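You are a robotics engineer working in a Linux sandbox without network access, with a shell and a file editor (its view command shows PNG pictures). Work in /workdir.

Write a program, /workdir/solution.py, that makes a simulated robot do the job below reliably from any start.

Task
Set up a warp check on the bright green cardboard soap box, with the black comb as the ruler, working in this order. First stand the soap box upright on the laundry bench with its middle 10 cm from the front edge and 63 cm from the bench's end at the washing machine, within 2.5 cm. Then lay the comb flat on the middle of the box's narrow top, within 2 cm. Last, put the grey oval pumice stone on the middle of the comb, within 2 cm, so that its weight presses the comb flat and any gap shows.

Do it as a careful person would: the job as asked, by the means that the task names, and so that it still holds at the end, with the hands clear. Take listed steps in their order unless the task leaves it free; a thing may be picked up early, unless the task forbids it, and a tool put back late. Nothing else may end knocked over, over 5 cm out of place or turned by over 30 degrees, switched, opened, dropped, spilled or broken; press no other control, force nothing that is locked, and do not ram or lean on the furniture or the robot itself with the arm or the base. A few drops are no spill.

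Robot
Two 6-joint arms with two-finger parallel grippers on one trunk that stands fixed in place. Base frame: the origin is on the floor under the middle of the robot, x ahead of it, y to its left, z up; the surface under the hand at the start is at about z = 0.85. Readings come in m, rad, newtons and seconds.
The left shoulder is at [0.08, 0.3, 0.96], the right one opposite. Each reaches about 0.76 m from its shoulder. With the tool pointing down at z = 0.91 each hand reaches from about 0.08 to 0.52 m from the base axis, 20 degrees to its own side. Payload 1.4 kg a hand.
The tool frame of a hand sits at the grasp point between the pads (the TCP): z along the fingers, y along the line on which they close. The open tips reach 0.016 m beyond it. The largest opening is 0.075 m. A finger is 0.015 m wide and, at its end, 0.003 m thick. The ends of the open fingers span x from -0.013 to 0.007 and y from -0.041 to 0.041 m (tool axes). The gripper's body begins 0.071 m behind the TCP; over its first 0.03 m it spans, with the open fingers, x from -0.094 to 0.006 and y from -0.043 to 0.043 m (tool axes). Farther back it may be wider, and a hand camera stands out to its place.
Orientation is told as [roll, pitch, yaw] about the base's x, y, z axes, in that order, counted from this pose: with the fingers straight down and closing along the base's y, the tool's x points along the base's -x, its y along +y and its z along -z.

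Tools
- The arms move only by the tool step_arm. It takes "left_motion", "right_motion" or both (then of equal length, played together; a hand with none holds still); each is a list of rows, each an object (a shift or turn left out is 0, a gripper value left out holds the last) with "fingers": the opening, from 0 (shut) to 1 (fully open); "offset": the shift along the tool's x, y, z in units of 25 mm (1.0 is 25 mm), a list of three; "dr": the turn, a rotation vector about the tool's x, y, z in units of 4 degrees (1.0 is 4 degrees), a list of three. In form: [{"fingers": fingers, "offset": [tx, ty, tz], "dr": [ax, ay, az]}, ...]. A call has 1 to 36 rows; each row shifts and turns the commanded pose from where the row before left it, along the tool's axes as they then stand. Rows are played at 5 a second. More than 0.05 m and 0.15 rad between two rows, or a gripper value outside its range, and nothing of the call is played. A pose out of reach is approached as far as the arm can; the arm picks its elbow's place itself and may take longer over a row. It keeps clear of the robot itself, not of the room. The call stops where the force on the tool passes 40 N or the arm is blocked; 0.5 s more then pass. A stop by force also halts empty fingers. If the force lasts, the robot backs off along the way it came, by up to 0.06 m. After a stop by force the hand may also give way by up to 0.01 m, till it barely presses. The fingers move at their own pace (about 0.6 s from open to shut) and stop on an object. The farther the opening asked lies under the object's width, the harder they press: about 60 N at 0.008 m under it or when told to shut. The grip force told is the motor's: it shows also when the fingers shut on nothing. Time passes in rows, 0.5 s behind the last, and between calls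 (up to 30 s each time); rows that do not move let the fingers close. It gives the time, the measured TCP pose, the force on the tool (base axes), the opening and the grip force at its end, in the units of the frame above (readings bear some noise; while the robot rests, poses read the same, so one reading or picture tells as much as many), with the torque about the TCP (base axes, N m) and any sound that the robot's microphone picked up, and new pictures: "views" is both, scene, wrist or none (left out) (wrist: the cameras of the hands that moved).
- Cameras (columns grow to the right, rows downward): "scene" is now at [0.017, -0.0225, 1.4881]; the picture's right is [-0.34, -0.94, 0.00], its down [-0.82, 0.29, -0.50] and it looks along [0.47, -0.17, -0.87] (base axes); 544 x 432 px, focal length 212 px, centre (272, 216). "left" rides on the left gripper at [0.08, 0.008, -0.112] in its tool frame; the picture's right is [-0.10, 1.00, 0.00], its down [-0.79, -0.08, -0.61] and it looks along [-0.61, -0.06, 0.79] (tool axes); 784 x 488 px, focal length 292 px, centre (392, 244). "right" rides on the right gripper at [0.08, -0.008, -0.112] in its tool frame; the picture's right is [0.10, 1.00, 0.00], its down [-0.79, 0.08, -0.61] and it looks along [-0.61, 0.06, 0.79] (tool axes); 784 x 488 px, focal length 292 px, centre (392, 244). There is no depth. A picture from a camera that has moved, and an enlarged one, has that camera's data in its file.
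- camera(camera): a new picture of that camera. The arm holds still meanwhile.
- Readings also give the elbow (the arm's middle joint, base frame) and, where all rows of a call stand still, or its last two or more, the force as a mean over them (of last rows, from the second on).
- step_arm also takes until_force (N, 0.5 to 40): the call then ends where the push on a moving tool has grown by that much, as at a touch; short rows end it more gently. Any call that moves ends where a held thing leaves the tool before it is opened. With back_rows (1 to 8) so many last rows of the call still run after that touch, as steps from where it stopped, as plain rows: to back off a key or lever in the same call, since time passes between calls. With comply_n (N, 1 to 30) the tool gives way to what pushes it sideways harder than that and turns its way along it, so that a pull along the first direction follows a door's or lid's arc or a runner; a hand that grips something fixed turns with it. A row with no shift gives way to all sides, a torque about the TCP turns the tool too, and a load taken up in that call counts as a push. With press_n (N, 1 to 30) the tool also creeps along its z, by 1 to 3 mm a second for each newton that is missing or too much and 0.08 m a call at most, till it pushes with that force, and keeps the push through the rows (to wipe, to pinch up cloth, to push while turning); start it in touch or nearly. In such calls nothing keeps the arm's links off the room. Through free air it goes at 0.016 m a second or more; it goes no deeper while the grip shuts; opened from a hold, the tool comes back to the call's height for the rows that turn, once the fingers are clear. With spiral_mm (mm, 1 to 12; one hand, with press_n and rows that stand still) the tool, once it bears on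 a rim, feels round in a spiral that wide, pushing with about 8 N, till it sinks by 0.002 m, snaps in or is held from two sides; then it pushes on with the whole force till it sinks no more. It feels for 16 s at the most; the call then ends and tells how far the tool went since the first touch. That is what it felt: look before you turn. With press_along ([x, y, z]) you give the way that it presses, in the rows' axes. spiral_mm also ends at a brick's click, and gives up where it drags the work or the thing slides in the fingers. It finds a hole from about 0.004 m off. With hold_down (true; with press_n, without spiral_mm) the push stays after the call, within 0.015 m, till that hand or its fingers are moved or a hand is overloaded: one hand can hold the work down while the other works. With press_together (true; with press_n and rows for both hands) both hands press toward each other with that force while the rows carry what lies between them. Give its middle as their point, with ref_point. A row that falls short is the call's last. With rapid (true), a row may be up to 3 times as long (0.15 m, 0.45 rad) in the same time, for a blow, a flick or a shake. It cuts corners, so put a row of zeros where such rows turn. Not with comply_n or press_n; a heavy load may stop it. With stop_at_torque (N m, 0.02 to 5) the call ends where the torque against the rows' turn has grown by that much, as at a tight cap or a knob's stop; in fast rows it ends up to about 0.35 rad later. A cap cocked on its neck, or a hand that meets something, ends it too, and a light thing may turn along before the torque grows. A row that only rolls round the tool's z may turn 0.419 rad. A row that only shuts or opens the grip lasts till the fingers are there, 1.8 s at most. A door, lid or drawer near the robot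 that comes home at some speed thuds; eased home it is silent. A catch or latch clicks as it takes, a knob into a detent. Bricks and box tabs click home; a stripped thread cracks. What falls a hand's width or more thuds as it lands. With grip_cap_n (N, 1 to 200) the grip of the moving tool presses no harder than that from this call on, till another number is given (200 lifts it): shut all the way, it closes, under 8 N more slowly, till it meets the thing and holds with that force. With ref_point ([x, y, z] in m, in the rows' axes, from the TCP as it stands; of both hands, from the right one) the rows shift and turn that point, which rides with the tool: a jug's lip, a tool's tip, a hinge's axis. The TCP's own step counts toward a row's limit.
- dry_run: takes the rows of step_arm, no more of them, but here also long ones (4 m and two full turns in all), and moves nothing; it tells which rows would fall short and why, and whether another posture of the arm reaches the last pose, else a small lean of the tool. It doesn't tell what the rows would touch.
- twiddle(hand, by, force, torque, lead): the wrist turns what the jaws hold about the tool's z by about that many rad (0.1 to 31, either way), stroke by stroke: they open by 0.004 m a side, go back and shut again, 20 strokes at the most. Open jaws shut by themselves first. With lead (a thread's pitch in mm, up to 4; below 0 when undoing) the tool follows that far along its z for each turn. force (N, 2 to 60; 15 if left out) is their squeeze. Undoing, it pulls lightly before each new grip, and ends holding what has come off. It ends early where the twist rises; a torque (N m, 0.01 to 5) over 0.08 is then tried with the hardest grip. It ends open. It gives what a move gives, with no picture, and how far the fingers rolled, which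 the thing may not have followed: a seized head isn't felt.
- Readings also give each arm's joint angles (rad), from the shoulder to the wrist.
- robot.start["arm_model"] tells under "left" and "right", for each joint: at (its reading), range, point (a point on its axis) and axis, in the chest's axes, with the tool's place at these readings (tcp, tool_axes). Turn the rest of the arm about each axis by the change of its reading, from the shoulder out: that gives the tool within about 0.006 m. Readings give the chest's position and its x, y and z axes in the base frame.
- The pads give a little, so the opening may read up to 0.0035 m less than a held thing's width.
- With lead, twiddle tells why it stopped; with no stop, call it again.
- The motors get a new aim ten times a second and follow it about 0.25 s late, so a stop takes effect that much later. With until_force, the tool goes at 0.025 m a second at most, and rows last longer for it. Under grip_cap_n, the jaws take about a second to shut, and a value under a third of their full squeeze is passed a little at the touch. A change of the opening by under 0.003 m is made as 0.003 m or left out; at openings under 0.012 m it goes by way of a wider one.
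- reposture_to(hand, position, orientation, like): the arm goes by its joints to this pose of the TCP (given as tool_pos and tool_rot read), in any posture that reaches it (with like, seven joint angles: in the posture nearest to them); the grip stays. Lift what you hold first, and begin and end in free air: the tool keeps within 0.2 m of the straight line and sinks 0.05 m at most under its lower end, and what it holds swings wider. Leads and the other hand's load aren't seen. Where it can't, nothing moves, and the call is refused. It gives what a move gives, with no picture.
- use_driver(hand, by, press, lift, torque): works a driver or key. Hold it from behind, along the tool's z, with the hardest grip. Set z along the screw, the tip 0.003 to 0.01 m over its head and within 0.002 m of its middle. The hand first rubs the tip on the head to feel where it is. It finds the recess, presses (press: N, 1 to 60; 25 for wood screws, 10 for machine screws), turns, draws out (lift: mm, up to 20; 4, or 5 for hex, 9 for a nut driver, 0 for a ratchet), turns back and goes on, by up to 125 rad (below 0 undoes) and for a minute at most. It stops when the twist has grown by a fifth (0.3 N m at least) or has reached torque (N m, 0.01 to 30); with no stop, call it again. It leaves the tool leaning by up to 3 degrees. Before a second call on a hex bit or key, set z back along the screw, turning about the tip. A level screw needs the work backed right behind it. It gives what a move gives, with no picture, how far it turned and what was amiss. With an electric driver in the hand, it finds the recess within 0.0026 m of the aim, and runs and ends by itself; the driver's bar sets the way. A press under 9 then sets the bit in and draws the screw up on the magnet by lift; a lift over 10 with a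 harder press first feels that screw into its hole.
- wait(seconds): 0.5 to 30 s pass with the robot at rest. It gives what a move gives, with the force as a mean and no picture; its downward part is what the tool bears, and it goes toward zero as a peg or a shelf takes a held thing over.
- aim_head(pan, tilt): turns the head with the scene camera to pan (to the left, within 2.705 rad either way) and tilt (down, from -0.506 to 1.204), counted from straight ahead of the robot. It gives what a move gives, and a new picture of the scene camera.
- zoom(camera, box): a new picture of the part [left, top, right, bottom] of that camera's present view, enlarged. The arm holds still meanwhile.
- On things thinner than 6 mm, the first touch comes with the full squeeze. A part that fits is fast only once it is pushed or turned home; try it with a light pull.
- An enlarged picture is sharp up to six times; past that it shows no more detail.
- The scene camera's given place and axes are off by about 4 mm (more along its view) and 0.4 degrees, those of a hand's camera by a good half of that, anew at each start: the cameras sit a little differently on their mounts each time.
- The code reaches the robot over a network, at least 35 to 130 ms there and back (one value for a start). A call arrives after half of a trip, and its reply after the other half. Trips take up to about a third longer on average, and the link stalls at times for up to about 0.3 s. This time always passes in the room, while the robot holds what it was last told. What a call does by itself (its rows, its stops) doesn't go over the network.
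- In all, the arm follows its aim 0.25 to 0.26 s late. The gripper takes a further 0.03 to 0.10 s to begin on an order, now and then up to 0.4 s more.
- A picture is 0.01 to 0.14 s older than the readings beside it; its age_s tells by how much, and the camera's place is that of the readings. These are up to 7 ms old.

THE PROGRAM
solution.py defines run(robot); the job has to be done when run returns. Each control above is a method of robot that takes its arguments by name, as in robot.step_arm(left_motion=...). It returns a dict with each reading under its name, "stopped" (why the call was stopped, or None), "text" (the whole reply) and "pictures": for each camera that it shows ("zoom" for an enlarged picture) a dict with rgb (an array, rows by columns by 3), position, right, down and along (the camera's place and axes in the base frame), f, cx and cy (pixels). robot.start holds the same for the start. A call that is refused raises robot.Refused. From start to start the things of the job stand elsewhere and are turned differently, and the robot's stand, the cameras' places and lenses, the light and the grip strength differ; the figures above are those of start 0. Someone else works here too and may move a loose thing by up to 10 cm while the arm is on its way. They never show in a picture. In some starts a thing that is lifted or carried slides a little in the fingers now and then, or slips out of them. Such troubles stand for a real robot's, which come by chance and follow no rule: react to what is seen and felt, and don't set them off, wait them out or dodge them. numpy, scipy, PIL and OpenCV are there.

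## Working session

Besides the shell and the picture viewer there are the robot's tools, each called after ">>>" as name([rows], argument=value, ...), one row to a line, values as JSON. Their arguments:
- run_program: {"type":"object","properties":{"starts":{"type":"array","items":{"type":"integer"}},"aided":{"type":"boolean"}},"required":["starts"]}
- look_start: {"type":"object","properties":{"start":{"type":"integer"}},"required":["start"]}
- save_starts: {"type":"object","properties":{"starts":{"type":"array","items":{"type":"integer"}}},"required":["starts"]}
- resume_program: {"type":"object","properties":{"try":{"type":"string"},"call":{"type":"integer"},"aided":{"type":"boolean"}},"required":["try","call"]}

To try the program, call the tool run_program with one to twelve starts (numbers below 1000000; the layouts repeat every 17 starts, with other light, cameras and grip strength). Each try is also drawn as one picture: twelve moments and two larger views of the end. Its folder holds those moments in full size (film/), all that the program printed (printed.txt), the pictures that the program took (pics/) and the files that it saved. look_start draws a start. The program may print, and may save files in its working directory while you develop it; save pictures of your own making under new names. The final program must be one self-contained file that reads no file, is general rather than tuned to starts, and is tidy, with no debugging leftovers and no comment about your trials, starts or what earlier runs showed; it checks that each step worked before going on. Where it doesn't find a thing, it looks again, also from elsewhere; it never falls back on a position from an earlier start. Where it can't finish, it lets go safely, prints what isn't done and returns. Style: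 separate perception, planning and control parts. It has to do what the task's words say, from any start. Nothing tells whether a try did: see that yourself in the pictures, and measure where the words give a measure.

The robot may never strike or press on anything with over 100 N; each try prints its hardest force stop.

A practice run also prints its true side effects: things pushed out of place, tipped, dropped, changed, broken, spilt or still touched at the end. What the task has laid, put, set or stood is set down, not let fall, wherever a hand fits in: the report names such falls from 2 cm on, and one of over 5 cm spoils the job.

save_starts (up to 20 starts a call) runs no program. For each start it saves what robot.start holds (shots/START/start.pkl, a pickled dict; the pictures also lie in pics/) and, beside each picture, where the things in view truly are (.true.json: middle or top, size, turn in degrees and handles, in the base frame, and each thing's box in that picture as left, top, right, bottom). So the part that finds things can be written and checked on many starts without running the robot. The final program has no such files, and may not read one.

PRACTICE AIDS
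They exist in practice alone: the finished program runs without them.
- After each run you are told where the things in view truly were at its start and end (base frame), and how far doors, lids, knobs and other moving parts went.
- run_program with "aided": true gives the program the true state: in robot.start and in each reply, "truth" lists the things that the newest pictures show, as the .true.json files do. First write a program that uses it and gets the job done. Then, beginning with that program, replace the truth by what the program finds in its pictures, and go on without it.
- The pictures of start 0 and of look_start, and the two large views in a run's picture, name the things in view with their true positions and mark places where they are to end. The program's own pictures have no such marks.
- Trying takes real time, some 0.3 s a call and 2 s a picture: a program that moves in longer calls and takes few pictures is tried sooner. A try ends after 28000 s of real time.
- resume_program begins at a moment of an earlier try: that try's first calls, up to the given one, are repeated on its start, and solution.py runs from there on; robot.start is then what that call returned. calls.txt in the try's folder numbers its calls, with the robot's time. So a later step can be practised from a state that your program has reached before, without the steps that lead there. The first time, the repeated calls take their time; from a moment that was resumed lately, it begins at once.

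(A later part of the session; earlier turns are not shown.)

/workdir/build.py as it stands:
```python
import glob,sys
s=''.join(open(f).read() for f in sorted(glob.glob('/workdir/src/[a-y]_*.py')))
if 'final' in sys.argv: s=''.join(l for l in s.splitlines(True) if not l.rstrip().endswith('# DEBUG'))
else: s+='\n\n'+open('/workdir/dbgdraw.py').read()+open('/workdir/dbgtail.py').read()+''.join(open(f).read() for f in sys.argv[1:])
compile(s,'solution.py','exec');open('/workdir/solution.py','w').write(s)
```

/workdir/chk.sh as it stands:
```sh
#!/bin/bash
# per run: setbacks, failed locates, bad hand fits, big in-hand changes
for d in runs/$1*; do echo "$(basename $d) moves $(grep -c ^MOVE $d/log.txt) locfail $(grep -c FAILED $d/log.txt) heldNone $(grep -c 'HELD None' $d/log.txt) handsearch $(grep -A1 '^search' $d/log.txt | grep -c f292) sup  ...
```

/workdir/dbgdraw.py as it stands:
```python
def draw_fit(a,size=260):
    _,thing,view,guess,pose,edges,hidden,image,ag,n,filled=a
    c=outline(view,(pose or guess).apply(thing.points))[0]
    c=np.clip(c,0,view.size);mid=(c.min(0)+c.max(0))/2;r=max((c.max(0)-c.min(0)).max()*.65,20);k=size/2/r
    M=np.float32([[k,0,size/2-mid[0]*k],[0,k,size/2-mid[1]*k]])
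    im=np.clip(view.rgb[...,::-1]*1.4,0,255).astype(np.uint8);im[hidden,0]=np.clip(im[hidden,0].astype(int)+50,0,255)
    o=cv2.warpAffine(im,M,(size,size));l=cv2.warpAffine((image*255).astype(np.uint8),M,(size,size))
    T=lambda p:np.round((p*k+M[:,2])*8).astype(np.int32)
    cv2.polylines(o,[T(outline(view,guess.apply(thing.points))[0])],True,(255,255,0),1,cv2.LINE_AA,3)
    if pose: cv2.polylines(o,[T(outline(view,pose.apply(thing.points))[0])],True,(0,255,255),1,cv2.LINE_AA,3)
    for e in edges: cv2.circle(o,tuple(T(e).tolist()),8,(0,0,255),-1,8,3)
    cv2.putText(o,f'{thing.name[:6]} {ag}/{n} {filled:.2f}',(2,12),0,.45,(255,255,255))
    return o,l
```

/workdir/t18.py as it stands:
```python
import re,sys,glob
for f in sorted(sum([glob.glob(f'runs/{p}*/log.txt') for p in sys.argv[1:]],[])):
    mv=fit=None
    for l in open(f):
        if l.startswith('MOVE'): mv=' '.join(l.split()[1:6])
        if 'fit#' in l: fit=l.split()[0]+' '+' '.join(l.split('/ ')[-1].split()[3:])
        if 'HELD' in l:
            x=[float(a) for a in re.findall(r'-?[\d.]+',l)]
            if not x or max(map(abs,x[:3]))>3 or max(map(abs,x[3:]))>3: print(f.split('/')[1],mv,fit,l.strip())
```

```bash
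cd /workdir && python3 build.py && grep -c "TEST DROP" solution.py; cp -r src src_v5
```

```text
0
```

>>> run_program(starts=[64,65,66,67,68,69,70,71,72,73,74,75])

```text
start 64: the program ran to its end; ended at 194 s after 103 calls; force stops 0; side effects: none; picture: runs/018_start64/film.png
truly, at the start (base frame, m): soap box middle [0.564, -0.007, 0.879], turned 0.0 degrees; laundry bench top [0.77, -0.005, 0.85], turned -90.0 degrees; comb middle [0.58, -0.353, 0.852], turned 0.0 degrees; pumice stone middle [0.569, 0.281, 0.864], turned 0.0 degrees; cleaning cloth middle [0.537, -0.592, 0.851], its own corners [[0.421, -0.483, 0.851], [0.427, -0.701, 0.851], [0.647, -0.696, 0.851], [0.641, -0.478, 0.851]], 100% lying open; olive soap bar middle [0.72, -0.24, 0.865], turned -96.0 degrees; reading glasses middle [0.725, 0.37, 0.858], turned -86.0 degrees; bangle middle [0.73, 0.22, 0.854], turned -90.0 degrees; dosing cup middle [0.74, -0.36, 0.899], turned -90.0 degrees; stain brush middle [0.715, -0.13, 0.867], turned -82.0 degrees; top peg drawer middle [0.621, 0.52, 0.656], slid to 0.0 (shut 0.0, open 0.43); top mending drawer middle [0.621, 0.04, 0.656], slid to 0.0 (shut 0.0, open 0.43); rechargeable battery middle [0.71, -0.036, 0.857], turned -90.0 degrees; rechargeable battery middle [0.725, 0.044, 0.857], turned -90.0 degrees; capsule bowl middle [0.76, -0.52, 0.876], turned -90.0 degrees; left detergent cupboard door middle [0.44, -0.343, 0.456], turned to 0.0 degrees (shut 0.0, open 105.0)
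truly, at the end (base frame, m): soap box middle [0.497, -0.149, 0.879], turned 0.0 degrees; laundry bench top [0.77, -0.005, 0.85], turned -90.0 degrees; comb middle [0.494, -0.147, 0.91], turned 0.0 degrees; pumice stone middle [0.497, -0.148, 0.926], turned 0.0 degrees
truly, parts that move: top peg drawer slides from 0 (shut) to 430 (open) mm: 0 at the start, 0 to 0 on the way, 0 at the end; top mending drawer slides from 0 (shut) to 430 (open) mm: 0 at the start, 0 to 0 on the way, 0 at the end; left detergent cupboard door turns from 0 (shut) to 105 (open) degrees: 0 at the start, 0 to 0 on the way, 0 at the end; right arm of the reading glasses turns from 0 (shut) to 92 (open) degrees: -0 at the start, -0 to -0 on the way, -0 at the end; left arm of the reading glasses turns from 0 (shut) to 92 (open) degrees: -0 at the start, -0 to -0 on the way, -0 at the end; ultrasonic start button slides from 0 (shut) to 3 (open) mm: -0 at the start, -0 to -0 on the way, -0 at the end; dosing scale tare button slides from 0 (shut) to 2 (open) mm: -0 at the start, -0 to -0 on the way, -0 at the end; right charger spring contact slides from 0 (shut) to 4 (open) mm: -0 at the start, -0 to -0 on the way, -0 at the end
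The warp check is set up.

start 65: the program ran to its end; ended at 197 s after 103 calls; force stops 0; side effects: none; picture: runs/018_start65/film.png
truly, at the start (base frame, m): soap box middle [0.493, -0.076, 0.879], turned 0.0 degrees; laundry bench top [0.72, -0.055, 0.85], turned -90.0 degrees; comb middle [0.502, -0.423, 0.852], turned 0.0 degrees; pumice stone middle [0.446, 0.304, 0.864], turned 0.0 degrees; olive soap bar middle [0.67, -0.29, 0.865], turned -96.0 degrees; reading glasses middle [0.675, 0.32, 0.858], turned -86.0 degrees; right arm of the reading glasses middle [0.681, 0.321, 0.865], turned to -0.0 degrees (shut 0.0, open 92.0); left arm of the reading glasses middle [0.681, 0.32, 0.859], turned to -0.0 degrees (shut 0.0, open 92.0); stain brush middle [0.665, -0.18, 0.867], turned -82.0 degrees; bangle middle [0.68, 0.17, 0.854], turned -90.0 degrees; dosing cup middle [0.69, -0.41, 0.899], turned -90.0 degrees; finger ring middle [0.65, 0.09, 0.854], turned -90.0 degrees; top peg drawer middle [0.571, 0.47, 0.656], slid to 0.0 (shut 0.0, open 0.43); rechargeable battery middle [0.66, -0.086, 0.857], turned -90.0 degrees; cleaning cloth middle [0.487, -0.642, 0.851], its own corners [[0.371, -0.533, 0.851], [0.377, -0.751, 0.851], [0.597, -0.746, 0.851], [0.591, -0.528, 0.851]], 100% lying open; ultrasonic start button middle [0.786, 0.286, 0.883], slid to -0.0 (shut 0.0, open 0.003)
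truly, at the end (base frame, m): soap box middle [0.448, -0.198, 0.879], turned 0.0 degrees; laundry bench top [0.72, -0.055, 0.85], turned -90.0 degrees; comb middle [0.447, -0.197, 0.91], turned 0.0 degrees; pumice stone middle [0.448, -0.197, 0.926], turned 0.0 degrees; cleaning cloth middle [0.487, -0.642, 0.851], its own corners [[0.371, -0.533, 0.851], [0.377, -0.751, 0.851], [0.597, -0.746, 0.851], [0.591, -0.528, 0.851]], 100% lying open
truly, parts that move: right arm of the reading glasses turns from 0 (shut) to 92 (open) degrees: -0 at the start, -0 to -0 on the way, -0 at the end; left arm of the reading glasses turns from 0 (shut) to 92 (open) degrees: -0 at the start, -0 to -0 on the way, -0 at the end; top peg drawer slides from 0 (shut) to 430 (open) mm: 0 at the start, 0 to 0 on the way, 0 at the end; ultrasonic start button slides from 0 (shut) to 3 (open) mm: -0 at the start, -0 to -0 on the way, -0 at the end; hand washer crank turns from 0 (shut) to 360 (open) degrees: 0 at the start, 0 to 0 on the way, 0 at the end; top mending drawer slides from 0 (shut) to 430 (open) mm: 0 at the start, 0 to 0 on the way, 0 at the end; right charger spring contact slides from 0 (shut) to 4 (open) mm: -0 at the start, -0 to -0 on the way, -0 at the end; dosing scale tare button slides from 0 (shut) to 2 (open) mm: -0 at the start, -0 to -0 on the way, -0 at the end
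The warp check is set up.

start 66: the program ran to its end; ended at 421 s after 232 calls; force stops 0; side effects: none; picture: runs/018_start66/film.png
truly, at the start (base frame, m): soap box middle [0.491, 0.058, 0.879], turned 0.0 degrees; laundry bench top [0.72, 0.045, 0.85], turned -90.0 degrees; comb middle [0.501, -0.178, 0.852], turned 0.0 degrees; pumice stone middle [0.438, 0.38, 0.864], turned 0.0 degrees; cleaning cloth middle [0.487, -0.542, 0.851], its own corners [[0.371, -0.433, 0.851], [0.377, -0.651, 0.851], [0.597, -0.646, 0.851], [0.591, -0.428, 0.851]], 100% lying open; bangle middle [0.68, 0.27, 0.854], turned -90.0 degrees; dosing cup middle [0.69, -0.31, 0.899], turned -90.0 degrees; olive soap bar middle [0.67, -0.19, 0.865], turned -96.0 degrees; stain brush middle [0.665, -0.08, 0.867], turned -82.0 degrees; rechargeable battery middle [0.675, 0.094, 0.857], turned -90.0 degrees; capsule bowl middle [0.71, -0.47, 0.876], turned -90.0 degrees; top mending drawer middle [0.571, 0.09, 0.656], slid to 0.0 (shut 0.0, open 0.43); rechargeable battery middle [0.66, 0.014, 0.857], turned -90.0 degrees; top peg drawer middle [0.571, 0.57, 0.656], slid to 0.0 (shut 0.0, open 0.43); left detergent cupboard door middle [0.39, -0.293, 0.456], turned to 0.0 degrees (shut 0.0, open 105.0); dosing scale tare button middle [0.844, -0.285, 0.869], slid to -0.0 (shut 0.0, open 0.002)
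truly, at the end (base frame, m): soap box middle [0.448, -0.097, 0.879], turned 1.0 degrees; laundry bench top [0.72, 0.045, 0.85], turned -90.0 degrees; comb middle [0.449, -0.15, 0.852], turned 0.0 degrees; pumice stone middle [0.438, 0.38, 0.864], turned 0.0 degrees; cleaning cloth middle [0.487, -0.542, 0.851], its own corners [[0.371, -0.433, 0.851], [0.377, -0.651, 0.851], [0.597, -0.646, 0.851], [0.591, -0.428, 0.851]], 100% lying open
truly, parts that move: top mending drawer slides from 0 (shut) to 430 (open) mm: 0 at the start, 0 to 0 on the way, 0 at the end; top peg drawer slides from 0 (shut) to 430 (open) mm: 0 at the start, 0 to 0 on the way, 0 at the end; left detergent cupboard door turns from 0 (shut) to 105 (open) degrees: 0 at the start, 0 to 0 on the way, 0 at the end; dosing scale tare button slides from 0 (shut) to 2 (open) mm: -0 at the start, -0 to -0 on the way, -0 at the end; left charger spring contact slides from 0 (shut) to 4 (open) mm: -0 at the start, -0 to -0 on the way, -0 at the end; right charger spring contact slides from 0 (shut) to 4 (open) mm: -0 at the start, -0 to -0 on the way, -0 at the end; right arm of the reading glasses turns from 0 (shut) to 92 (open) degrees: -0 at the start, -0 to -0 on the way, -0 at the end
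Looking again: the comb is no longer where it was.
Looking again: the comb is no longer where it was.
Looking again: the comb is no longer where it was.
Looking again: the comb is no longer where it was.
Looking again: the comb is no longer where it was.
Looking again: the comb is no longer where it was.
Looking again: the comb is no longer where it was.
Looking again: the comb is no longer where it was.
Looking again: the comb is no longer where it was.
Looking again: the comb is no longer where it was.
Looking again: the comb is no longer where it was.
Looking again: the comb is no longer where it was.
Looking again: the comb is no longer where it was.
Looking again: the comb is no longer where it was.
Looking again: the comb is no longer where it was.
Looking again: the comb is no longer where it was.
Looking again: the comb is no longer where it was.
Looking again: the comb is no longer where it was.
Looking again: the comb is no longer where it was.
Looking again: the comb is no longer where it was.
Looking again: the comb is no longer where it was.
Looking again: the comb is no longer where it was.
Looking again: the comb is no longer where it was.
Not done: lay the comb on the box; put the pumice stone on the comb.

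start 67: the program ran to its end; ended at 193 s after 103 calls; force stops 0; side effects: none; picture: runs/018_start67/film.png
truly, at the start (base frame, m): soap box middle [0.479, -0.036, 0.879], turned 0.0 degrees; laundry bench top [0.72, -0.005, 0.85], turned -90.0 degrees; comb middle [0.448, -0.34, 0.852], turned 0.0 degrees; pumice stone middle [0.577, 0.22, 0.864], turned 0.0 degrees; olive soap bar middle [0.67, -0.24, 0.865], turned -96.0 degrees; reading glasses middle [0.675, 0.37, 0.858], turned -86.0 degrees; bangle middle [0.68, 0.22, 0.854], turned -90.0 degrees; dosing cup middle [0.69, -0.36, 0.899], turned -90.0 degrees; finger ring middle [0.65, 0.14, 0.854], turned -90.0 degrees; cleaning cloth middle [0.487, -0.592, 0.851], its own corners [[0.371, -0.483, 0.851], [0.377, -0.701, 0.851], [0.597, -0.696, 0.851], [0.591, -0.478, 0.851]], 100% lying open; stain brush middle [0.665, -0.13, 0.867], turned -82.0 degrees; top peg drawer middle [0.571, 0.52, 0.656], slid to 0.0 (shut 0.0, open 0.43); rechargeable battery middle [0.66, -0.036, 0.857], turned -90.0 degrees; rechargeable battery middle [0.675, 0.044, 0.857], turned -90.0 degrees; capsule bowl middle [0.71, -0.52, 0.876], turned -90.0 degrees; top mending drawer middle [0.571, 0.04, 0.656], slid to 0.0 (shut 0.0, open 0.43)
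truly, at the end (base frame, m): soap box middle [0.447, -0.147, 0.879], turned 1.0 degrees; laundry bench top [0.72, -0.005, 0.85], turned -90.0 degrees; comb middle [0.444, -0.145, 0.91], turned 0.0 degrees; pumice stone middle [0.447, -0.147, 0.926], turned 0.0 degrees; cleaning cloth middle [0.487, -0.592, 0.851], its own corners [[0.371, -0.483, 0.851], [0.377, -0.701, 0.851], [0.597, -0.696, 0.851], [0.591, -0.478, 0.851]], 100% lying open
truly, parts that move: top peg drawer slides from 0 (shut) to 430 (open) mm: 0 at the start, 0 to 0 on the way, 0 at the end; top mending drawer slides from 0 (shut) to 430 (open) mm: 0 at the start, 0 to 0 on the way, 0 at the end; ultrasonic start button slides from 0 (shut) to 3 (open) mm: -0 at the start, -0 to -0 on the way, -0 at the end; hand washer crank turns from 0 (shut) to 360 (open) degrees: 0 at the start, 0 to 0 on the way, 0 at the end; right charger spring contact slides from 0 (shut) to 4 (open) mm: -0 at the start, -0 to -0 on the way, -0 at the end; dosing scale tare button slides from 0 (shut) to 2 (open) mm: -0 at the start, -0 to -0 on the way, -0 at the end; left detergent cupboard door turns from 0 (shut) to 105 (open) degrees: 0 at the start, 0 to 0 on the way, 0 at the end; right arm of the reading glasses turns from 0 (shut) to 92 (open) degrees: -0 at the start, -0 to -0 on the way, -0 at the end
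The warp check is set up.

start 68: the program ran to its end; ended at 188 s after 102 calls; force stops 0; side effects: none; picture: runs/018_start68/film.png
truly, at the start (base frame, m): soap box middle [0.544, 0.018, 0.879], turned 0.0 degrees; laundry bench top [0.72, -0.005, 0.85], turned -90.0 degrees; comb middle [0.541, -0.223, 0.852], turned 0.0 degrees; pumice stone middle [0.428, 0.121, 0.864], turned 0.0 degrees; olive soap bar middle [0.67, -0.24, 0.865], turned -96.0 degrees; reading glasses middle [0.675, 0.37, 0.858], turned -86.0 degrees; bangle middle [0.68, 0.22, 0.854], turned -90.0 degrees; dosing cup middle [0.69, -0.36, 0.899], turned -90.0 degrees; cleaning cloth middle [0.487, -0.592, 0.851], its own corners [[0.371, -0.483, 0.851], [0.377, -0.701, 0.851], [0.597, -0.696, 0.851], [0.591, -0.478, 0.851]], 100% lying open; stain brush middle [0.665, -0.13, 0.867], turned -82.0 degrees; top peg drawer middle [0.571, 0.52, 0.656], slid to 0.0 (shut 0.0, open 0.43); rechargeable battery middle [0.66, -0.036, 0.857], turned -90.0 degrees; rechargeable battery middle [0.675, 0.044, 0.857], turned -90.0 degrees; capsule bowl middle [0.71, -0.52, 0.876], turned -90.0 degrees; top mending drawer middle [0.571, 0.04, 0.656], slid to 0.0 (shut 0.0, open 0.43); hand washer crank middle [0.685, 0.6, 0.967], turned to 0.0 degrees (shut 0.0, open 360.0)
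truly, at the end (base frame, m): soap box middle [0.448, -0.146, 0.879], turned 1.0 degrees; laundry bench top [0.72, -0.005, 0.85], turned -90.0 degrees; comb middle [0.447, -0.145, 0.91], turned 0.0 degrees; pumice stone middle [0.449, -0.146, 0.926], turned 4.0 degrees; cleaning cloth middle [0.487, -0.592, 0.851], its own corners [[0.371, -0.483, 0.851], [0.377, -0.701, 0.851], [0.597, -0.696, 0.851], [0.591, -0.478, 0.851]], 100% lying open
truly, parts that move: top peg drawer slides from 0 (shut) to 430 (open) mm: 0 at the start, 0 to 0 on the way, 0 at the end; top mending drawer slides from 0 (shut) to 430 (open) mm: 0 at the start, 0 to 0 on the way, 0 at the end; hand washer crank turns from 0 (shut) to 360 (open) degrees: 0 at the start, 0 to 0 on the way, 0 at the end; right arm of the reading glasses turns from 0 (shut) to 92 (open) degrees: -0 at the start, -0 to -0 on the way, -0 at the end; left arm of the reading glasses turns from 0 (shut) to 92 (open) degrees: -0 at the start, -0 to -0 on the way, -0 at the end; ultrasonic start button slides from 0 (shut) to 3 (open) mm: -0 at the start, -0 to -0 on the way, -0 at the end; right charger spring contact slides from 0 (shut) to 4 (open) mm: -0 at the start, -0 to -0 on the way, -0 at the end; dosing scale tare button slides from 0 (shut) to 2 (open) mm: -0 at the start, -0 to -0 on the way, -0 at the end
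The warp check is set up.

start 69: the program ran to its end; ended at 191 s after 102 calls; force stops 0; side effects: none; picture: runs/018_start69/film.png
truly, at the start (base frame, m): soap box middle [0.487, -0.072, 0.879], turned 0.0 degrees; laundry bench top [0.72, -0.055, 0.85], turned -90.0 degrees; comb middle [0.443, -0.388, 0.852], turned 0.0 degrees; pumice stone middle [0.542, 0.054, 0.864], turned 0.0 degrees; olive soap bar middle [0.67, -0.29, 0.865], turned -96.0 degrees; reading glasses middle [0.675, 0.32, 0.858], turned -86.0 degrees; right arm of the reading glasses middle [0.681, 0.321, 0.865], turned to -0.0 degrees (shut 0.0, open 92.0); left arm of the reading glasses middle [0.681, 0.32, 0.859], turned to -0.0 degrees (shut 0.0, open 92.0); stain brush middle [0.665, -0.18, 0.867], turned -82.0 degrees; bangle middle [0.68, 0.17, 0.854], turned -90.0 degrees; dosing cup middle [0.69, -0.41, 0.899], turned -90.0 degrees; finger ring middle [0.65, 0.09, 0.854], turned -90.0 degrees; top peg drawer middle [0.571, 0.47, 0.656], slid to 0.0 (shut 0.0, open 0.43); rechargeable battery middle [0.66, -0.086, 0.857], turned -90.0 degrees; cleaning cloth middle [0.487, -0.642, 0.851], its own corners [[0.371, -0.533, 0.851], [0.377, -0.751, 0.851], [0.597, -0.746, 0.851], [0.591, -0.528, 0.851]], 100% lying open; ultrasonic start button middle [0.786, 0.286, 0.883], slid to -0.0 (shut 0.0, open 0.003)
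truly, at the end (base frame, m): soap box middle [0.447, -0.197, 0.879], turned 0.0 degrees; laundry bench top [0.72, -0.055, 0.85], turned -90.0 degrees; comb middle [0.445, -0.196, 0.91], turned 0.0 degrees; pumice stone middle [0.448, -0.196, 0.926], turned 0.0 degrees; cleaning cloth middle [0.487, -0.642, 0.851], its own corners [[0.371, -0.533, 0.851], [0.377, -0.751, 0.851], [0.597, -0.746, 0.851], [0.591, -0.528, 0.851]], 100% lying open
truly, parts that move: right arm of the reading glasses turns from 0 (shut) to 92 (open) degrees: -0 at the start, -0 to -0 on the way, -0 at the end; left arm of the reading glasses turns from 0 (shut) to 92 (open) degrees: -0 at the start, -0 to -0 on the way, -0 at the end; top peg drawer slides from 0 (shut) to 430 (open) mm: 0 at the start, 0 to 0 on the way, 0 at the end; ultrasonic start button slides from 0 (shut) to 3 (open) mm: -0 at the start, -0 to -0 on the way, -0 at the end; hand washer crank turns from 0 (shut) to 360 (open) degrees: 0 at the start, 0 to 0 on the way, 0 at the end; top mending drawer slides from 0 (shut) to 430 (open) mm: 0 at the start, 0 to 0 on the way, 0 at the end; left charger spring contact slides from 0 (shut) to 4 (open) mm: -0 at the start, -0 to -0 on the way, -0 at the end; dosing scale tare button slides from 0 (shut) to 2 (open) mm: -0 at the start, -0 to -0 on the way, -0 at the end
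The warp check is set up.

start 70: the program ran to its end; ended at 220 s after 111 calls; force stops 0; side effects: none; picture: runs/018_start70/film.png
truly, at the start (base frame, m): soap box middle [0.489, -0.04, 0.879], turned 0.0 degrees; laundry bench top [0.67, -0.005, 0.85], turned -90.0 degrees; comb middle [0.457, -0.327, 0.852], turned 0.0 degrees; pumice stone middle [0.409, 0.253, 0.864], turned 0.0 degrees; olive soap bar middle [0.62, -0.24, 0.865], turned -96.0 degrees; dosing cup middle [0.64, -0.36, 0.899], turned -90.0 degrees; stain brush middle [0.615, -0.13, 0.867], turned -82.0 degrees; cleaning cloth middle [0.437, -0.592, 0.851], its own corners [[0.321, -0.483, 0.851], [0.327, -0.701, 0.851], [0.547, -0.696, 0.851], [0.541, -0.478, 0.851]], 100% lying open; reading glasses middle [0.625, 0.37, 0.858], turned -86.0 degrees; bangle middle [0.63, 0.22, 0.854], turned -90.0 degrees; finger ring middle [0.6, 0.14, 0.854], turned -90.0 degrees; rechargeable battery middle [0.61, -0.036, 0.857], turned -90.0 degrees; capsule bowl middle [0.66, -0.52, 0.876], turned -90.0 degrees; top peg drawer middle [0.521, 0.52, 0.656], slid to 0.0 (shut 0.0, open 0.43); top mending drawer middle [0.521, 0.04, 0.656], slid to 0.0 (shut 0.0, open 0.43); rechargeable battery middle [0.625, 0.044, 0.857], turned -90.0 degrees
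truly, at the end (base frame, m): soap box middle [0.398, -0.147, 0.879], turned 1.0 degrees; laundry bench top [0.67, -0.005, 0.85], turned -90.0 degrees; comb middle [0.397, -0.147, 0.91], turned 0.0 degrees; pumice stone middle [0.398, -0.148, 0.926], turned 0.0 degrees; cleaning cloth middle [0.437, -0.592, 0.851], its own corners [[0.321, -0.483, 0.851], [0.327, -0.701, 0.851], [0.547, -0.696, 0.851], [0.541, -0.478, 0.851]], 100% lying open
truly, parts that move: top peg drawer slides from 0 (shut) to 430 (open) mm: 0 at the start, 0 to 0 on the way, 0 at the end; top mending drawer slides from 0 (shut) to 430 (open) mm: 0 at the start, 0 to 0 on the way, 0 at the end; dosing scale tare button slides from 0 (shut) to 2 (open) mm: -0 at the start, -0 to -0 on the way, -0 at the end; ultrasonic start button slides from 0 (shut) to 3 (open) mm: -0 at the start, -0 to -0 on the way, -0 at the end; hand washer crank turns from 0 (shut) to 360 (open) degrees: 0 at the start, 0 to 0 on the way, 0 at the end; left charger spring contact slides from 0 (shut) to 4 (open) mm: -0 at the start, -0 to -0 on the way, -0 at the end; right arm of the reading glasses turns from 0 (shut) to 92 (open) degrees: -0 at the start, -0 to -0 on the way, -0 at the end; left arm of the reading glasses turns from 0 (shut) to 92 (open) degrees: -0 at the start, -0 to -0 on the way, -0 at the end
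Looking again: the soap box is no longer where it was.
The warp check is set up.

start 71: the program ran to its end; ended at 189 s after 102 calls; force stops 0; side effects: none; picture: runs/018_start71/film.png
truly, at the start (base frame, m): soap box middle [0.506, -0.042, 0.879], turned 0.0 degrees; laundry bench top [0.72, -0.005, 0.85], turned -90.0 degrees; comb middle [0.498, -0.31, 0.852], turned 0.0 degrees; pumice stone middle [0.485, 0.277, 0.864], turned 0.0 degrees; olive soap bar middle [0.67, -0.24, 0.865], turned -96.0 degrees; reading glasses middle [0.675, 0.37, 0.858], turned -86.0 degrees; bangle middle [0.68, 0.22, 0.854], turned -90.0 degrees; dosing cup middle [0.69, -0.36, 0.899], turned -90.0 degrees; finger ring middle [0.65, 0.14, 0.854], turned -90.0 degrees; cleaning cloth middle [0.487, -0.592, 0.851], its own corners [[0.371, -0.483, 0.851], [0.377, -0.701, 0.851], [0.597, -0.696, 0.851], [0.591, -0.478, 0.851]], 100% lying open; stain brush middle [0.665, -0.13, 0.867], turned -82.0 degrees; top peg drawer middle [0.571, 0.52, 0.656], slid to 0.0 (shut 0.0, open 0.43); rechargeable battery middle [0.66, -0.036, 0.857], turned -90.0 degrees; rechargeable battery middle [0.675, 0.044, 0.857], turned -90.0 degrees; capsule bowl middle [0.71, -0.52, 0.876], turned -90.0 degrees; top mending drawer middle [0.571, 0.04, 0.656], slid to 0.0 (shut 0.0, open 0.43)
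truly, at the end (base frame, m): soap box middle [0.448, -0.148, 0.879], turned 1.0 degrees; laundry bench top [0.72, -0.005, 0.85], turned -90.0 degrees; comb middle [0.446, -0.147, 0.91], turned 0.0 degrees; pumice stone middle [0.448, -0.148, 0.926], turned 0.0 degrees; cleaning cloth middle [0.487, -0.592, 0.851], its own corners [[0.371, -0.483, 0.851], [0.377, -0.701, 0.851], [0.597, -0.696, 0.851], [0.591, -0.478, 0.851]], 100% lying open
truly, parts that move: top peg drawer slides from 0 (shut) to 430 (open) mm: 0 at the start, 0 to 0 on the way, 0 at the end; top mending drawer slides from 0 (shut) to 430 (open) mm: 0 at the start, 0 to 0 on the way, 0 at the end; right arm of the reading glasses turns from 0 (shut) to 92 (open) degrees: -0 at the start, -0 to -0 on the way, -0 at the end; left arm of the reading glasses turns from 0 (shut) to 92 (open) degrees: -0 at the start, -0 to -0 on the way, -0 at the end; ultrasonic start button slides from 0 (shut) to 3 (open) mm: -0 at the start, -0 to -0 on the way, -0 at the end; hand washer crank turns from 0 (shut) to 360 (open) degrees: 0 at the start, 0 to 0 on the way, 0 at the end; right charger spring contact slides from 0 (shut) to 4 (open) mm: -0 at the start, -0 to -0 on the way, -0 at the end; left charger spring contact slides from 0 (shut) to 4 (open) mm: -0 at the start, -0 to -0 on the way, -0 at the end
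The warp check is set up.

start 72: the program ran to its end; ended at 219 s after 112 calls; force stops 0; side effects: none; picture: runs/018_start72/film.png
truly, at the start (base frame, m): soap box middle [0.546, -0.056, 0.879], turned 0.0 degrees; laundry bench top [0.72, -0.055, 0.85], turned -90.0 degrees; comb middle [0.423, -0.402, 0.852], turned 0.0 degrees; pumice stone middle [0.512, 0.207, 0.864], turned 0.0 degrees; olive soap bar middle [0.67, -0.29, 0.865], turned -96.0 degrees; reading glasses middle [0.675, 0.32, 0.858], turned -86.0 degrees; right arm of the reading glasses middle [0.681, 0.321, 0.865], turned to -0.0 degrees (shut 0.0, open 92.0); left arm of the reading glasses middle [0.681, 0.32, 0.859], turned to -0.0 degrees (shut 0.0, open 92.0); stain brush middle [0.665, -0.18, 0.867], turned -82.0 degrees; dosing cup middle [0.69, -0.41, 0.899], turned -90.0 degrees; bangle middle [0.68, 0.17, 0.854], turned -90.0 degrees; top peg drawer middle [0.571, 0.47, 0.656], slid to 0.0 (shut 0.0, open 0.43); rechargeable battery middle [0.66, -0.086, 0.857], turned -90.0 degrees; cleaning cloth middle [0.487, -0.642, 0.851], its own corners [[0.371, -0.533, 0.851], [0.377, -0.751, 0.851], [0.597, -0.746, 0.851], [0.591, -0.528, 0.851]], 100% lying open; hand washer crank middle [0.685, 0.55, 0.967], turned to 0.0 degrees (shut 0.0, open 360.0); rechargeable battery middle [0.675, -0.006, 0.857], turned -90.0 degrees
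truly, at the end (base frame, m): soap box middle [0.448, -0.196, 0.879], turned 0.0 degrees; laundry bench top [0.72, -0.055, 0.85], turned -90.0 degrees; comb middle [0.446, -0.195, 0.91], turned 0.0 degrees; pumice stone middle [0.447, -0.196, 0.926], turned 2.0 degrees; cleaning cloth middle [0.487, -0.642, 0.851], its own corners [[0.371, -0.533, 0.851], [0.377, -0.751, 0.851], [0.597, -0.746, 0.851], [0.591, -0.528, 0.851]], 100% lying open
truly, parts that move: right arm of the reading glasses turns from 0 (shut) to 92 (open) degrees: -0 at the start, -0 to -0 on the way, -0 at the end; left arm of the reading glasses turns from 0 (shut) to 92 (open) degrees: -0 at the start, -0 to -0 on the way, -0 at the end; top peg drawer slides from 0 (shut) to 430 (open) mm: 0 at the start, 0 to 0 on the way, 0 at the end; hand washer crank turns from 0 (shut) to 360 (open) degrees: 0 at the start, 0 to 0 on the way, 0 at the end; ultrasonic start button slides from 0 (shut) to 3 (open) mm: -0 at the start, -0 to -0 on the way, -0 at the end; top mending drawer slides from 0 (shut) to 430 (open) mm: 0 at the start, 0 to 0 on the way, 0 at the end; right charger spring contact slides from 0 (shut) to 4 (open) mm: -0 at the start, -0 to -0 on the way, -0 at the end; dosing scale tare button slides from 0 (shut) to 2 (open) mm: -0 at the start, -0 to -0 on the way, -0 at the end
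Looking again: the soap box is no longer where it was.
The warp check is set up.

start 73: the program ran to its end; ended at 195 s after 105 calls; force stops 0; side effects: none; picture: runs/018_start73/film.png
truly, at the start (base frame, m): soap box middle [0.473, -0.012, 0.879], turned 0.0 degrees; laundry bench top [0.72, -0.005, 0.85], turned -90.0 degrees; comb middle [0.534, -0.27, 0.852], turned 0.0 degrees; pumice stone middle [0.552, 0.14, 0.864], turned 0.0 degrees; olive soap bar middle [0.67, -0.24, 0.865], turned -96.0 degrees; reading glasses middle [0.675, 0.37, 0.858], turned -86.0 degrees; bangle middle [0.68, 0.22, 0.854], turned -90.0 degrees; dosing cup middle [0.69, -0.36, 0.899], turned -90.0 degrees; finger ring middle [0.65, 0.14, 0.854], turned -90.0 degrees; cleaning cloth middle [0.487, -0.592, 0.851], its own corners [[0.371, -0.483, 0.851], [0.377, -0.701, 0.851], [0.597, -0.696, 0.851], [0.591, -0.478, 0.851]], 100% lying open; stain brush middle [0.665, -0.13, 0.867], turned -82.0 degrees; top peg drawer middle [0.571, 0.52, 0.656], slid to 0.0 (shut 0.0, open 0.43); rechargeable battery middle [0.66, -0.036, 0.857], turned -90.0 degrees; capsule bowl middle [0.71, -0.52, 0.876], turned -90.0 degrees; rechargeable battery middle [0.675, 0.044, 0.857], turned -90.0 degrees; top mending drawer middle [0.571, 0.04, 0.656], slid to 0.0 (shut 0.0, open 0.43)
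truly, at the end (base frame, m): soap box middle [0.449, -0.147, 0.879], turned 0.0 degrees; laundry bench top [0.72, -0.005, 0.85], turned -90.0 degrees; comb middle [0.447, -0.146, 0.91], turned 0.0 degrees; pumice stone middle [0.449, -0.146, 0.926], turned 0.0 degrees; cleaning cloth middle [0.487, -0.592, 0.851], its own corners [[0.371, -0.483, 0.851], [0.377, -0.701, 0.851], [0.597, -0.696, 0.851], [0.591, -0.478, 0.851]], 100% lying open
truly, parts that move: top peg drawer slides from 0 (shut) to 430 (open) mm: 0 at the start, 0 to 0 on the way, 0 at the end; top mending drawer slides from 0 (shut) to 430 (open) mm: 0 at the start, 0 to 0 on the way, 0 at the end; ultrasonic start button slides from 0 (shut) to 3 (open) mm: -0 at the start, -0 to -0 on the way, -0 at the end; hand washer crank turns from 0 (shut) to 360 (open) degrees: 0 at the start, 0 to 0 on the way, 0 at the end; right charger spring contact slides from 0 (shut) to 4 (open) mm: -0 at the start, -0 to -0 on the way, -0 at the end; right arm of the reading glasses turns from 0 (shut) to 92 (open) degrees: -0 at the start, -0 to -0 on the way, -0 at the end; dosing scale tare button slides from 0 (shut) to 2 (open) mm: -0 at the start, -0 to -0 on the way, -0 at the end; left charger spring contact slides from 0 (shut) to 4 (open) mm: -0 at the start, -0 to -0 on the way, -0 at the end
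The warp check is set up.

start 74: the program ran to its end; ended at 194 s after 100 calls; force stops 0; side effects: none; picture: runs/018_start74/film.png
truly, at the start (base frame, m): soap box middle [0.507, -0.049, 0.879], turned 0.0 degrees; laundry bench top [0.72, -0.005, 0.85], turned -90.0 degrees; comb middle [0.5, -0.407, 0.852], turned 0.0 degrees; pumice stone middle [0.42, 0.214, 0.864], turned 0.0 degrees; olive soap bar middle [0.67, -0.24, 0.865], turned -96.0 degrees; reading glasses middle [0.675, 0.37, 0.858], turned -86.0 degrees; bangle middle [0.68, 0.22, 0.854], turned -90.0 degrees; dosing cup middle [0.69, -0.36, 0.899], turned -90.0 degrees; finger ring middle [0.65, 0.14, 0.854], turned -90.0 degrees; cleaning cloth middle [0.487, -0.592, 0.851], its own corners [[0.371, -0.483, 0.851], [0.377, -0.701, 0.851], [0.597, -0.696, 0.851], [0.591, -0.478, 0.851]], 100% lying open; stain brush middle [0.665, -0.13, 0.867], turned -82.0 degrees; top peg drawer middle [0.571, 0.52, 0.656], slid to 0.0 (shut 0.0, open 0.43); rechargeable battery middle [0.66, -0.036, 0.857], turned -90.0 degrees; rechargeable battery middle [0.675, 0.044, 0.857], turned -90.0 degrees; capsule bowl middle [0.71, -0.52, 0.876], turned -90.0 degrees; top mending drawer middle [0.571, 0.04, 0.656], slid to 0.0 (shut 0.0, open 0.43)
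truly, at the end (base frame, m): soap box middle [0.447, -0.146, 0.879], turned 1.0 degrees; laundry bench top [0.72, -0.005, 0.85], turned -90.0 degrees; comb middle [0.446, -0.145, 0.91], turned 0.0 degrees; pumice stone middle [0.449, -0.147, 0.926], turned 0.0 degrees; cleaning cloth middle [0.487, -0.592, 0.851], its own corners [[0.371, -0.483, 0.851], [0.377, -0.701, 0.851], [0.597, -0.696, 0.851], [0.591, -0.478, 0.851]], 100% lying open
truly, parts that move: top peg drawer slides from 0 (shut) to 430 (open) mm: 0 at the start, 0 to 0 on the way, 0 at the end; top mending drawer slides from 0 (shut) to 430 (open) mm: 0 at the start, 0 to 0 on the way, 0 at the end; ultrasonic start button slides from 0 (shut) to 3 (open) mm: -0 at the start, -0 to -0 on the way, -0 at the end; hand washer crank turns from 0 (shut) to 360 (open) degrees: 0 at the start, 0 to 0 on the way, 0 at the end; right charger spring contact slides from 0 (shut) to 4 (open) mm: -0 at the start, -0 to -0 on the way, -0 at the end; left charger spring contact slides from 0 (shut) to 4 (open) mm: -0 at the start, -0 to -0 on the way, -0 at the end; dosing scale tare button slides from 0 (shut) to 2 (open) mm: -0 at the start, -0 to -0 on the way, -0 at the end; left detergent cupboard door turns from 0 (shut) to 105 (open) degrees: 0 at the start, 0 to 0 on the way, 0 at the end
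The warp check is set up.

start 75: the program ran to its end; ended at 169 s after 88 calls; force stops 0; side effects: none; picture: runs/018_start75/film.png
truly, at the start (base frame, m): soap box middle [0.407, 0.035, 0.879], turned 0.0 degrees; laundry bench top [0.67, 0.045, 0.85], turned -90.0 degrees; comb middle [0.467, -0.254, 0.852], turned 0.0 degrees; pumice stone middle [0.498, 0.352, 0.864], turned 0.0 degrees; finger ring middle [0.6, 0.19, 0.854], turned -90.0 degrees; bangle middle [0.63, 0.27, 0.854], turned -90.0 degrees; dosing cup middle [0.64, -0.31, 0.899], turned -90.0 degrees; cleaning cloth middle [0.437, -0.542, 0.851], its own corners [[0.321, -0.433, 0.851], [0.327, -0.651, 0.851], [0.547, -0.646, 0.851], [0.541, -0.428, 0.851]], 100% lying open; olive soap bar middle [0.62, -0.19, 0.865], turned -96.0 degrees; reading glasses middle [0.625, 0.42, 0.858], turned -86.0 degrees; rechargeable battery middle [0.625, 0.094, 0.857], turned -90.0 degrees; stain brush middle [0.615, -0.08, 0.867], turned -82.0 degrees; capsule bowl middle [0.66, -0.47, 0.876], turned -90.0 degrees; top mending drawer middle [0.521, 0.09, 0.656], slid to 0.0 (shut 0.0, open 0.43); rechargeable battery middle [0.61, 0.014, 0.857], turned -90.0 degrees; top peg drawer middle [0.521, 0.57, 0.656], slid to 0.0 (shut 0.0, open 0.43)
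truly, at the end (base frame, m): soap box middle [0.398, -0.095, 0.879], turned 0.0 degrees; laundry bench top [0.67, 0.045, 0.85], turned -90.0 degrees; comb middle [0.396, -0.095, 0.91], turned 0.0 degrees; pumice stone middle [0.396, -0.095, 0.926], turned -17.0 degrees; cleaning cloth middle [0.437, -0.542, 0.851], its own corners [[0.321, -0.433, 0.851], [0.327, -0.651, 0.851], [0.547, -0.646, 0.851], [0.541, -0.428, 0.851]], 100% lying open
truly, parts that move: top mending drawer slides from 0 (shut) to 430 (open) mm: 0 at the start, 0 to 0 on the way, 0 at the end; top peg drawer slides from 0 (shut) to 430 (open) mm: 0 at the start, 0 to 0 on the way, 0 at the end; dosing scale tare button slides from 0 (shut) to 2 (open) mm: -0 at the start, -0 to -0 on the way, -0 at the end; ultrasonic bath lid turns from 0 (shut) to 105 (open) degrees: -0 at the start, -0 to -0 on the way, -0 at the end; hand washer crank turns from 0 (shut) to 360 (open) degrees: 0 at the start, 0 to 0 on the way, 0 at the end; left charger spring contact slides from 0 (shut) to 4 (open) mm: -0 at the start, -0 to -0 on the way, -0 at the end; right charger spring contact slides from 0 (shut) to 4 (open) mm: -0 at the start, -0 to -0 on the way, -0 at the end; right arm of the reading glasses turns from 0 (shut) to 92 (open) degrees: -0 at the start, -0 to -0 on the way, -0 at the end
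Looking again: the soap box is no longer where it was.
The warp check is set up.
```

```bash
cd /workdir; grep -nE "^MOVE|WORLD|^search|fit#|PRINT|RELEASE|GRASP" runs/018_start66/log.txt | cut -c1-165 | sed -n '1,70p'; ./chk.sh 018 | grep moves
```

```text
10:search pumice stone [0.37, 0.91, 0.56, 0.82]
11:   fit#0 pumice stone f1098 2.2 0.2 0.0 / 0.0 0.0 -6.1 115/120 0.71 L0.93 
12:   fit#1 pumice stone f989 -2.8 -3.0 0.0 / 0.0 0.0 1.7 80/120 0.60 L0.62 BAD
13:   fit#2 pumice stone f989 1.0 1.7 0.0 / 0.0 0.0 3.0 53/120 0.49 L0.35 BAD
14:   fit#3 pumice stone f997 0.0 0.0 0.0 / 0.0 0.0 0.0 0/120 0.00 L0.01 BAD
15:search comb [0.8, 0.67]
16:   fit#4 comb f1336 1.8 -0.5 0.0 / 0.0 0.0 -0.1 109/120 0.94 L0.59 
17:   fit#5 comb f1223 9.0 1.6 0.0 / 0.0 0.0 0.0 55/120 0.80 L0.46 BAD
18:search soap box [0.89]
19:   fit#6 soap box f1322 -3.6 -2.1 0.0 / 0.0 0.0 -0.1 117/120 0.94 L0.97 
20:WORLD pumi [0.4377, 0.3779, 0.864] y-0.1 miss inf; comb [0.5019, -0.1793, 0.852] y-0.1 miss inf; soap [0.4902, 0.0562, 0.879] y-0.1 miss 159.6; 9
21:MOVE right soap box tilt 36 to [0.449, -0.098, 0.879] y-0.0 merit -0.7
24:   fit#7 soap box f292 0.7 -0.2 0.0 / 0.0 0.0 -0.2 119/120 0.97 L0.99 
27:   fit#8 soap box f292 0.0 -0.1 0.0 / 0.0 0.0 -0.1 114/120 0.97 L0.92 
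30:   fit#9 soap box f292 -0.0 -0.0 0.0 / 0.0 0.0 -0.0 116/120 0.97 L0.95 
33:   fit#10 soap box f292 0.1 -0.1 0.0 / 0.0 0.0 -0.2 106/109 0.97 L0.96 
37:   fit#11 soap box f292 0.3 0.1 0.0 / 0.0 0.0 -0.2 78/78 0.98 L1.00 
38: GRASP off 1.6 0.4 2.3 / 0.4 -0.1 -0.0 fit -0.2 0.1 0.2 / 0.1 -0.0 0.2
39:   fit#12 soap box f292 0.3 -0.0 -0.3 / 0.2 0.0 -0.1 78/78 0.98 L1.00 
43:   fit#13 soap box f292 0.2 -0.0 -0.2 / -0.0 -0.4 0.0 77/77 0.98 L1.00 
48:   fit#14 soap box f292 0.5 -0.0 -0.0 / -0.0 -0.0 0.0 77/77 0.99 L1.00 
52:   fit#15 soap box f292 -0.4 0.0 -0.0 / 0.0 -0.2 -0.0 77/77 0.99 L1.00 
56:   fit#16 soap box f292 0.2 0.0 -0.2 / 0.0 -0.2 -0.0 76/76 0.99 L1.00 
60:   fit#17 soap box f292 0.3 0.0 -0.1 / -0.0 -0.1 -0.0 77/77 0.99 L1.00 
64:   fit#18 soap box f292 -0.1 0.0 -0.1 / 0.0 0.0 0.0 78/78 0.99 L1.00 
66: RELEASE off -0.0 -0.9 0.4 / -0.0 -0.0 -0.1
70:   fit#19 pumice stone f1098 0.1 -0.1 0.0 / 0.0 0.0 -0.1 115/120 0.71 L0.94 
71:   fit#20 comb f1350 0.0 0.1 0.0 / 0.0 0.0 0.0 108/120 0.95 L0.55 
72:   fit#21 soap box f1271 -1.8 -1.0 0.0 / 0.0 0.0 0.2 102/120 0.90 L0.80 
73:WORLD pumi [0.4377, 0.3778, 0.864] y-0.2 miss inf; comb [0.5019, -0.1793, 0.852] y-0.0 miss inf; soap [0.4472, -0.099, 0.879] y0.2 miss 2.0; 9
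74:MOVE right comb tilt 15 to [0.4472, -0.099, 0.91] y0.2 merit -0.2
77:   fit#22 comb f292 3.7 19.5 0.0 / 0.0 0.0 -2.0 48/120 0.87 L0.06 BAD
80:PRINT Looking again: the comb is no longer where it was.
82:   fit#23 pumice stone f1098 -0.1 0.1 0.0 / 0.0 0.0 0.0 117/120 0.71 L0.95 
83:   fit#24 comb f1350 0.0 0.0 0.0 / 0.0 0.0 0.0 0/120 0.13 L0.01 BAD
84:search comb [0.84, 0.72]
85:   fit#25 comb f1309 0.8 -3.3 0.0 / 0.0 0.0 0.3 84/120 0.96 L0.70 
86:   fit#26 comb f1178 8.7 -1.2 0.0 / 0.0 0.0 0.3 84/120 0.85 L0.51 
87:   fit#27 soap box f1178 25.7 24.7 0.0 / 0.0 0.0 -16.9 45/120 0.76 L0.38 
88:   fit#28 soap box f1283 0.1 -0.1 0.0 / 0.0 0.0 0.2 105/120 0.90 L0.83 
89:WORLD pumi [0.4377, 0.3779, 0.864] y-0.2 miss inf; comb [0.4197, -0.135, 0.91] y0.3 miss 45.3; soap [0.4473, -0.099, 0.879] y0.3 miss 2.0; 9
90:MOVE right comb tilt 22 to [0.4473, -0.099, 0.91] y0.3 merit -1.6
93:   fit#29 comb f292 -6.9 -8.9 0.0 / 0.0 0.0 0.1 51/120 0.61 L0.37 BAD
96:PRINT Looking again: the comb is no longer where it was.
98:   fit#30 pumice stone f1098 0.1 -0.1 0.0 / 0.0 0.0 0.2 116/120 0.71 L0.96 
99:   fit#31 comb f1200 -0.1 -0.1 0.0 / 0.0 0.0 -0.0 83/120 0.85 L0.51 
100:   fit#32 soap box f1283 -0.0 -0.0 0.0 / 0.0 0.0 -0.1 104/120 0.90 L0.82 
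101:WORLD pumi [0.4378, 0.3778, 0.864] y-0.0 miss inf; comb [0.4196, -0.1351, 0.91] y0.2 miss 45.4; soap [0.4473, -0.099, 0.879] y0.2 miss 2.0; 9
102:MOVE right comb tilt 29 to [0.4473, -0.099, 0.91] y0.2 merit -1.7
105:   fit#33 comb f292 -13.4 -7.2 0.0 / 0.0 0.0 0.2 51/120 0.59 L0.36 BAD
108:PRINT Looking again: the comb is no longer where it was.
110:   fit#34 pumice stone f1098 -0.1 0.0 0.0 / 0.0 0.0 -0.2 116/120 0.72 L0.94 
111:   fit#35 comb f1200 0.1 -0.1 0.0 / 0.0 0.0 -0.0 86/120 0.85 L0.51 
112:   fit#36 soap box f1283 -0.0 -0.0 0.0 / 0.0 0.0 0.1 105/120 0.90 L0.83 
113:WORLD pumi [0.4377, 0.3778, 0.864] y-0.2 miss inf; comb [0.4197, -0.1351, 0.91] y0.2 miss 45.4; soap [0.4473, -0.0991, 0.879] y0.3 miss 2.0; 9
114:MOVE right comb tilt 22 to [0.4473, -0.0991, 0.91] y0.3 merit -1.8
117:   fit#37 comb f292 -6.5 -7.8 0.0 / 0.0 0.0 0.1 51/120 0.61 L0.37 BAD
120:PRINT Looking again: the comb is no longer where it was.
122:   fit#38 pumice stone f1098 0.0 0.0 0.0 / 0.0 0.0 -0.1 116/120 0.71 L0.94 
123:   fit#39 comb f1200 -0.1 0.0 0.0 / 0.0 0.0 0.0 86/120 0.85 L0.51 
124:   fit#40 soap box f1283 0.1 0.0 0.0 / 0.0 0.0 -0.1 104/120 0.90 L0.82 
125:WORLD pumi [0.4377, 0.3778, 0.864] y-0.4 miss inf; comb [0.4197, -0.1351, 0.91] y0.2 miss 45.5; soap [0.4473, -0.099, 0.879] y0.3 miss 2.0; 9
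126:MOVE right comb tilt 15 to [0.4473, -0.099, 0.91] y0.3 merit -1.8
129:   fit#41 comb f292 -0.9 -8.0 0.0 / 0.0 0.0 0.2 44/113 0.64 L0.34 BAD
132:PRINT Looking again: the comb is no longer where it was.
134:   fit#42 pumice stone f1098 0.1 0.0 0.0 / 0.0 0.0 0.1 113/120 0.72 L0.91 
135:   fit#43 comb f1200 -0.1 0.0 0.0 / 0.0 0.0 0.0 85/120 0.85 L0.51 
136:   fit#44 soap box f1283 -0.0 -0.0 0.0 / 0.0 0.0 0.0 104/120 0.90 L0.82 
137:WORLD pumi [0.4378, 0.3778, 0.864] y-0.3 miss inf; comb [0.4196, -0.1351, 0.91] y0.2 miss 45.5; soap [0.4473, -0.099, 0.879] y0.3 miss 2.0; 9
138:MOVE right comb tilt 29 to [0.4473, -0.099, 0.91] y0.3 merit -1.9
018_start64 moves 4 locfail 0 heldNone 0 handsearch 0 sup 0.96 1.0  rel -0.3 3.0 0.5 1.3 
018_start65 moves 4 locfail 0 heldNone 0 handsearch 0 sup 0.92 0.99  rel -0.0 0.5 0.4 0.9 
018_start66 moves 24 locfail 0 heldNone 0 handsearch 0 sup  rel 0.4 
018_start67 moves 4 locfail 0 heldNone 0 handsearch 0 sup 0.92 1.0  rel -0.7 0.9 0.4 1.9 
018_start68 moves 4 locfail 0 heldNone 0 handsearch 0 sup 0.98 1.0  rel -0.4 2.4 0.4 0.9 
018_start69 moves 4 locfail 0 heldNone 0 handsearch 0 sup 0.88 1.0  rel 0.1 0.5 1.4 1.7 
018_start70 moves 5 locfail 0 heldNone 0 handsearch 0 sup 0.94 1.0  rel 0.3 0.2 0.2 0.6 
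018_start71 moves 4 locfail 0 heldNone 0 handsearch 0 sup 0.96 1.0  rel -0.3 1.0 0.5 1.2 
018_start72 moves 5 locfail 0 heldNone 0 handsearch 0 sup 0.91 1.0  rel 0.2 1.5 0.2 1.8 
018_start73 moves 4 locfail 0 heldNone 0 handsearch 0 sup 0.97 1.0  rel 1.6 -0.9 3.0 1.3 
018_start74 moves 4 locfail 0 heldNone 0 handsearch 0 sup 0.94 1.0  rel -0.4 1.4 0.6 0.9 
018_start75 moves 4 locfail 0 heldNone 0 handsearch 0 sup 0.94 0.86  rel 0.0 1.1 0.4 
```

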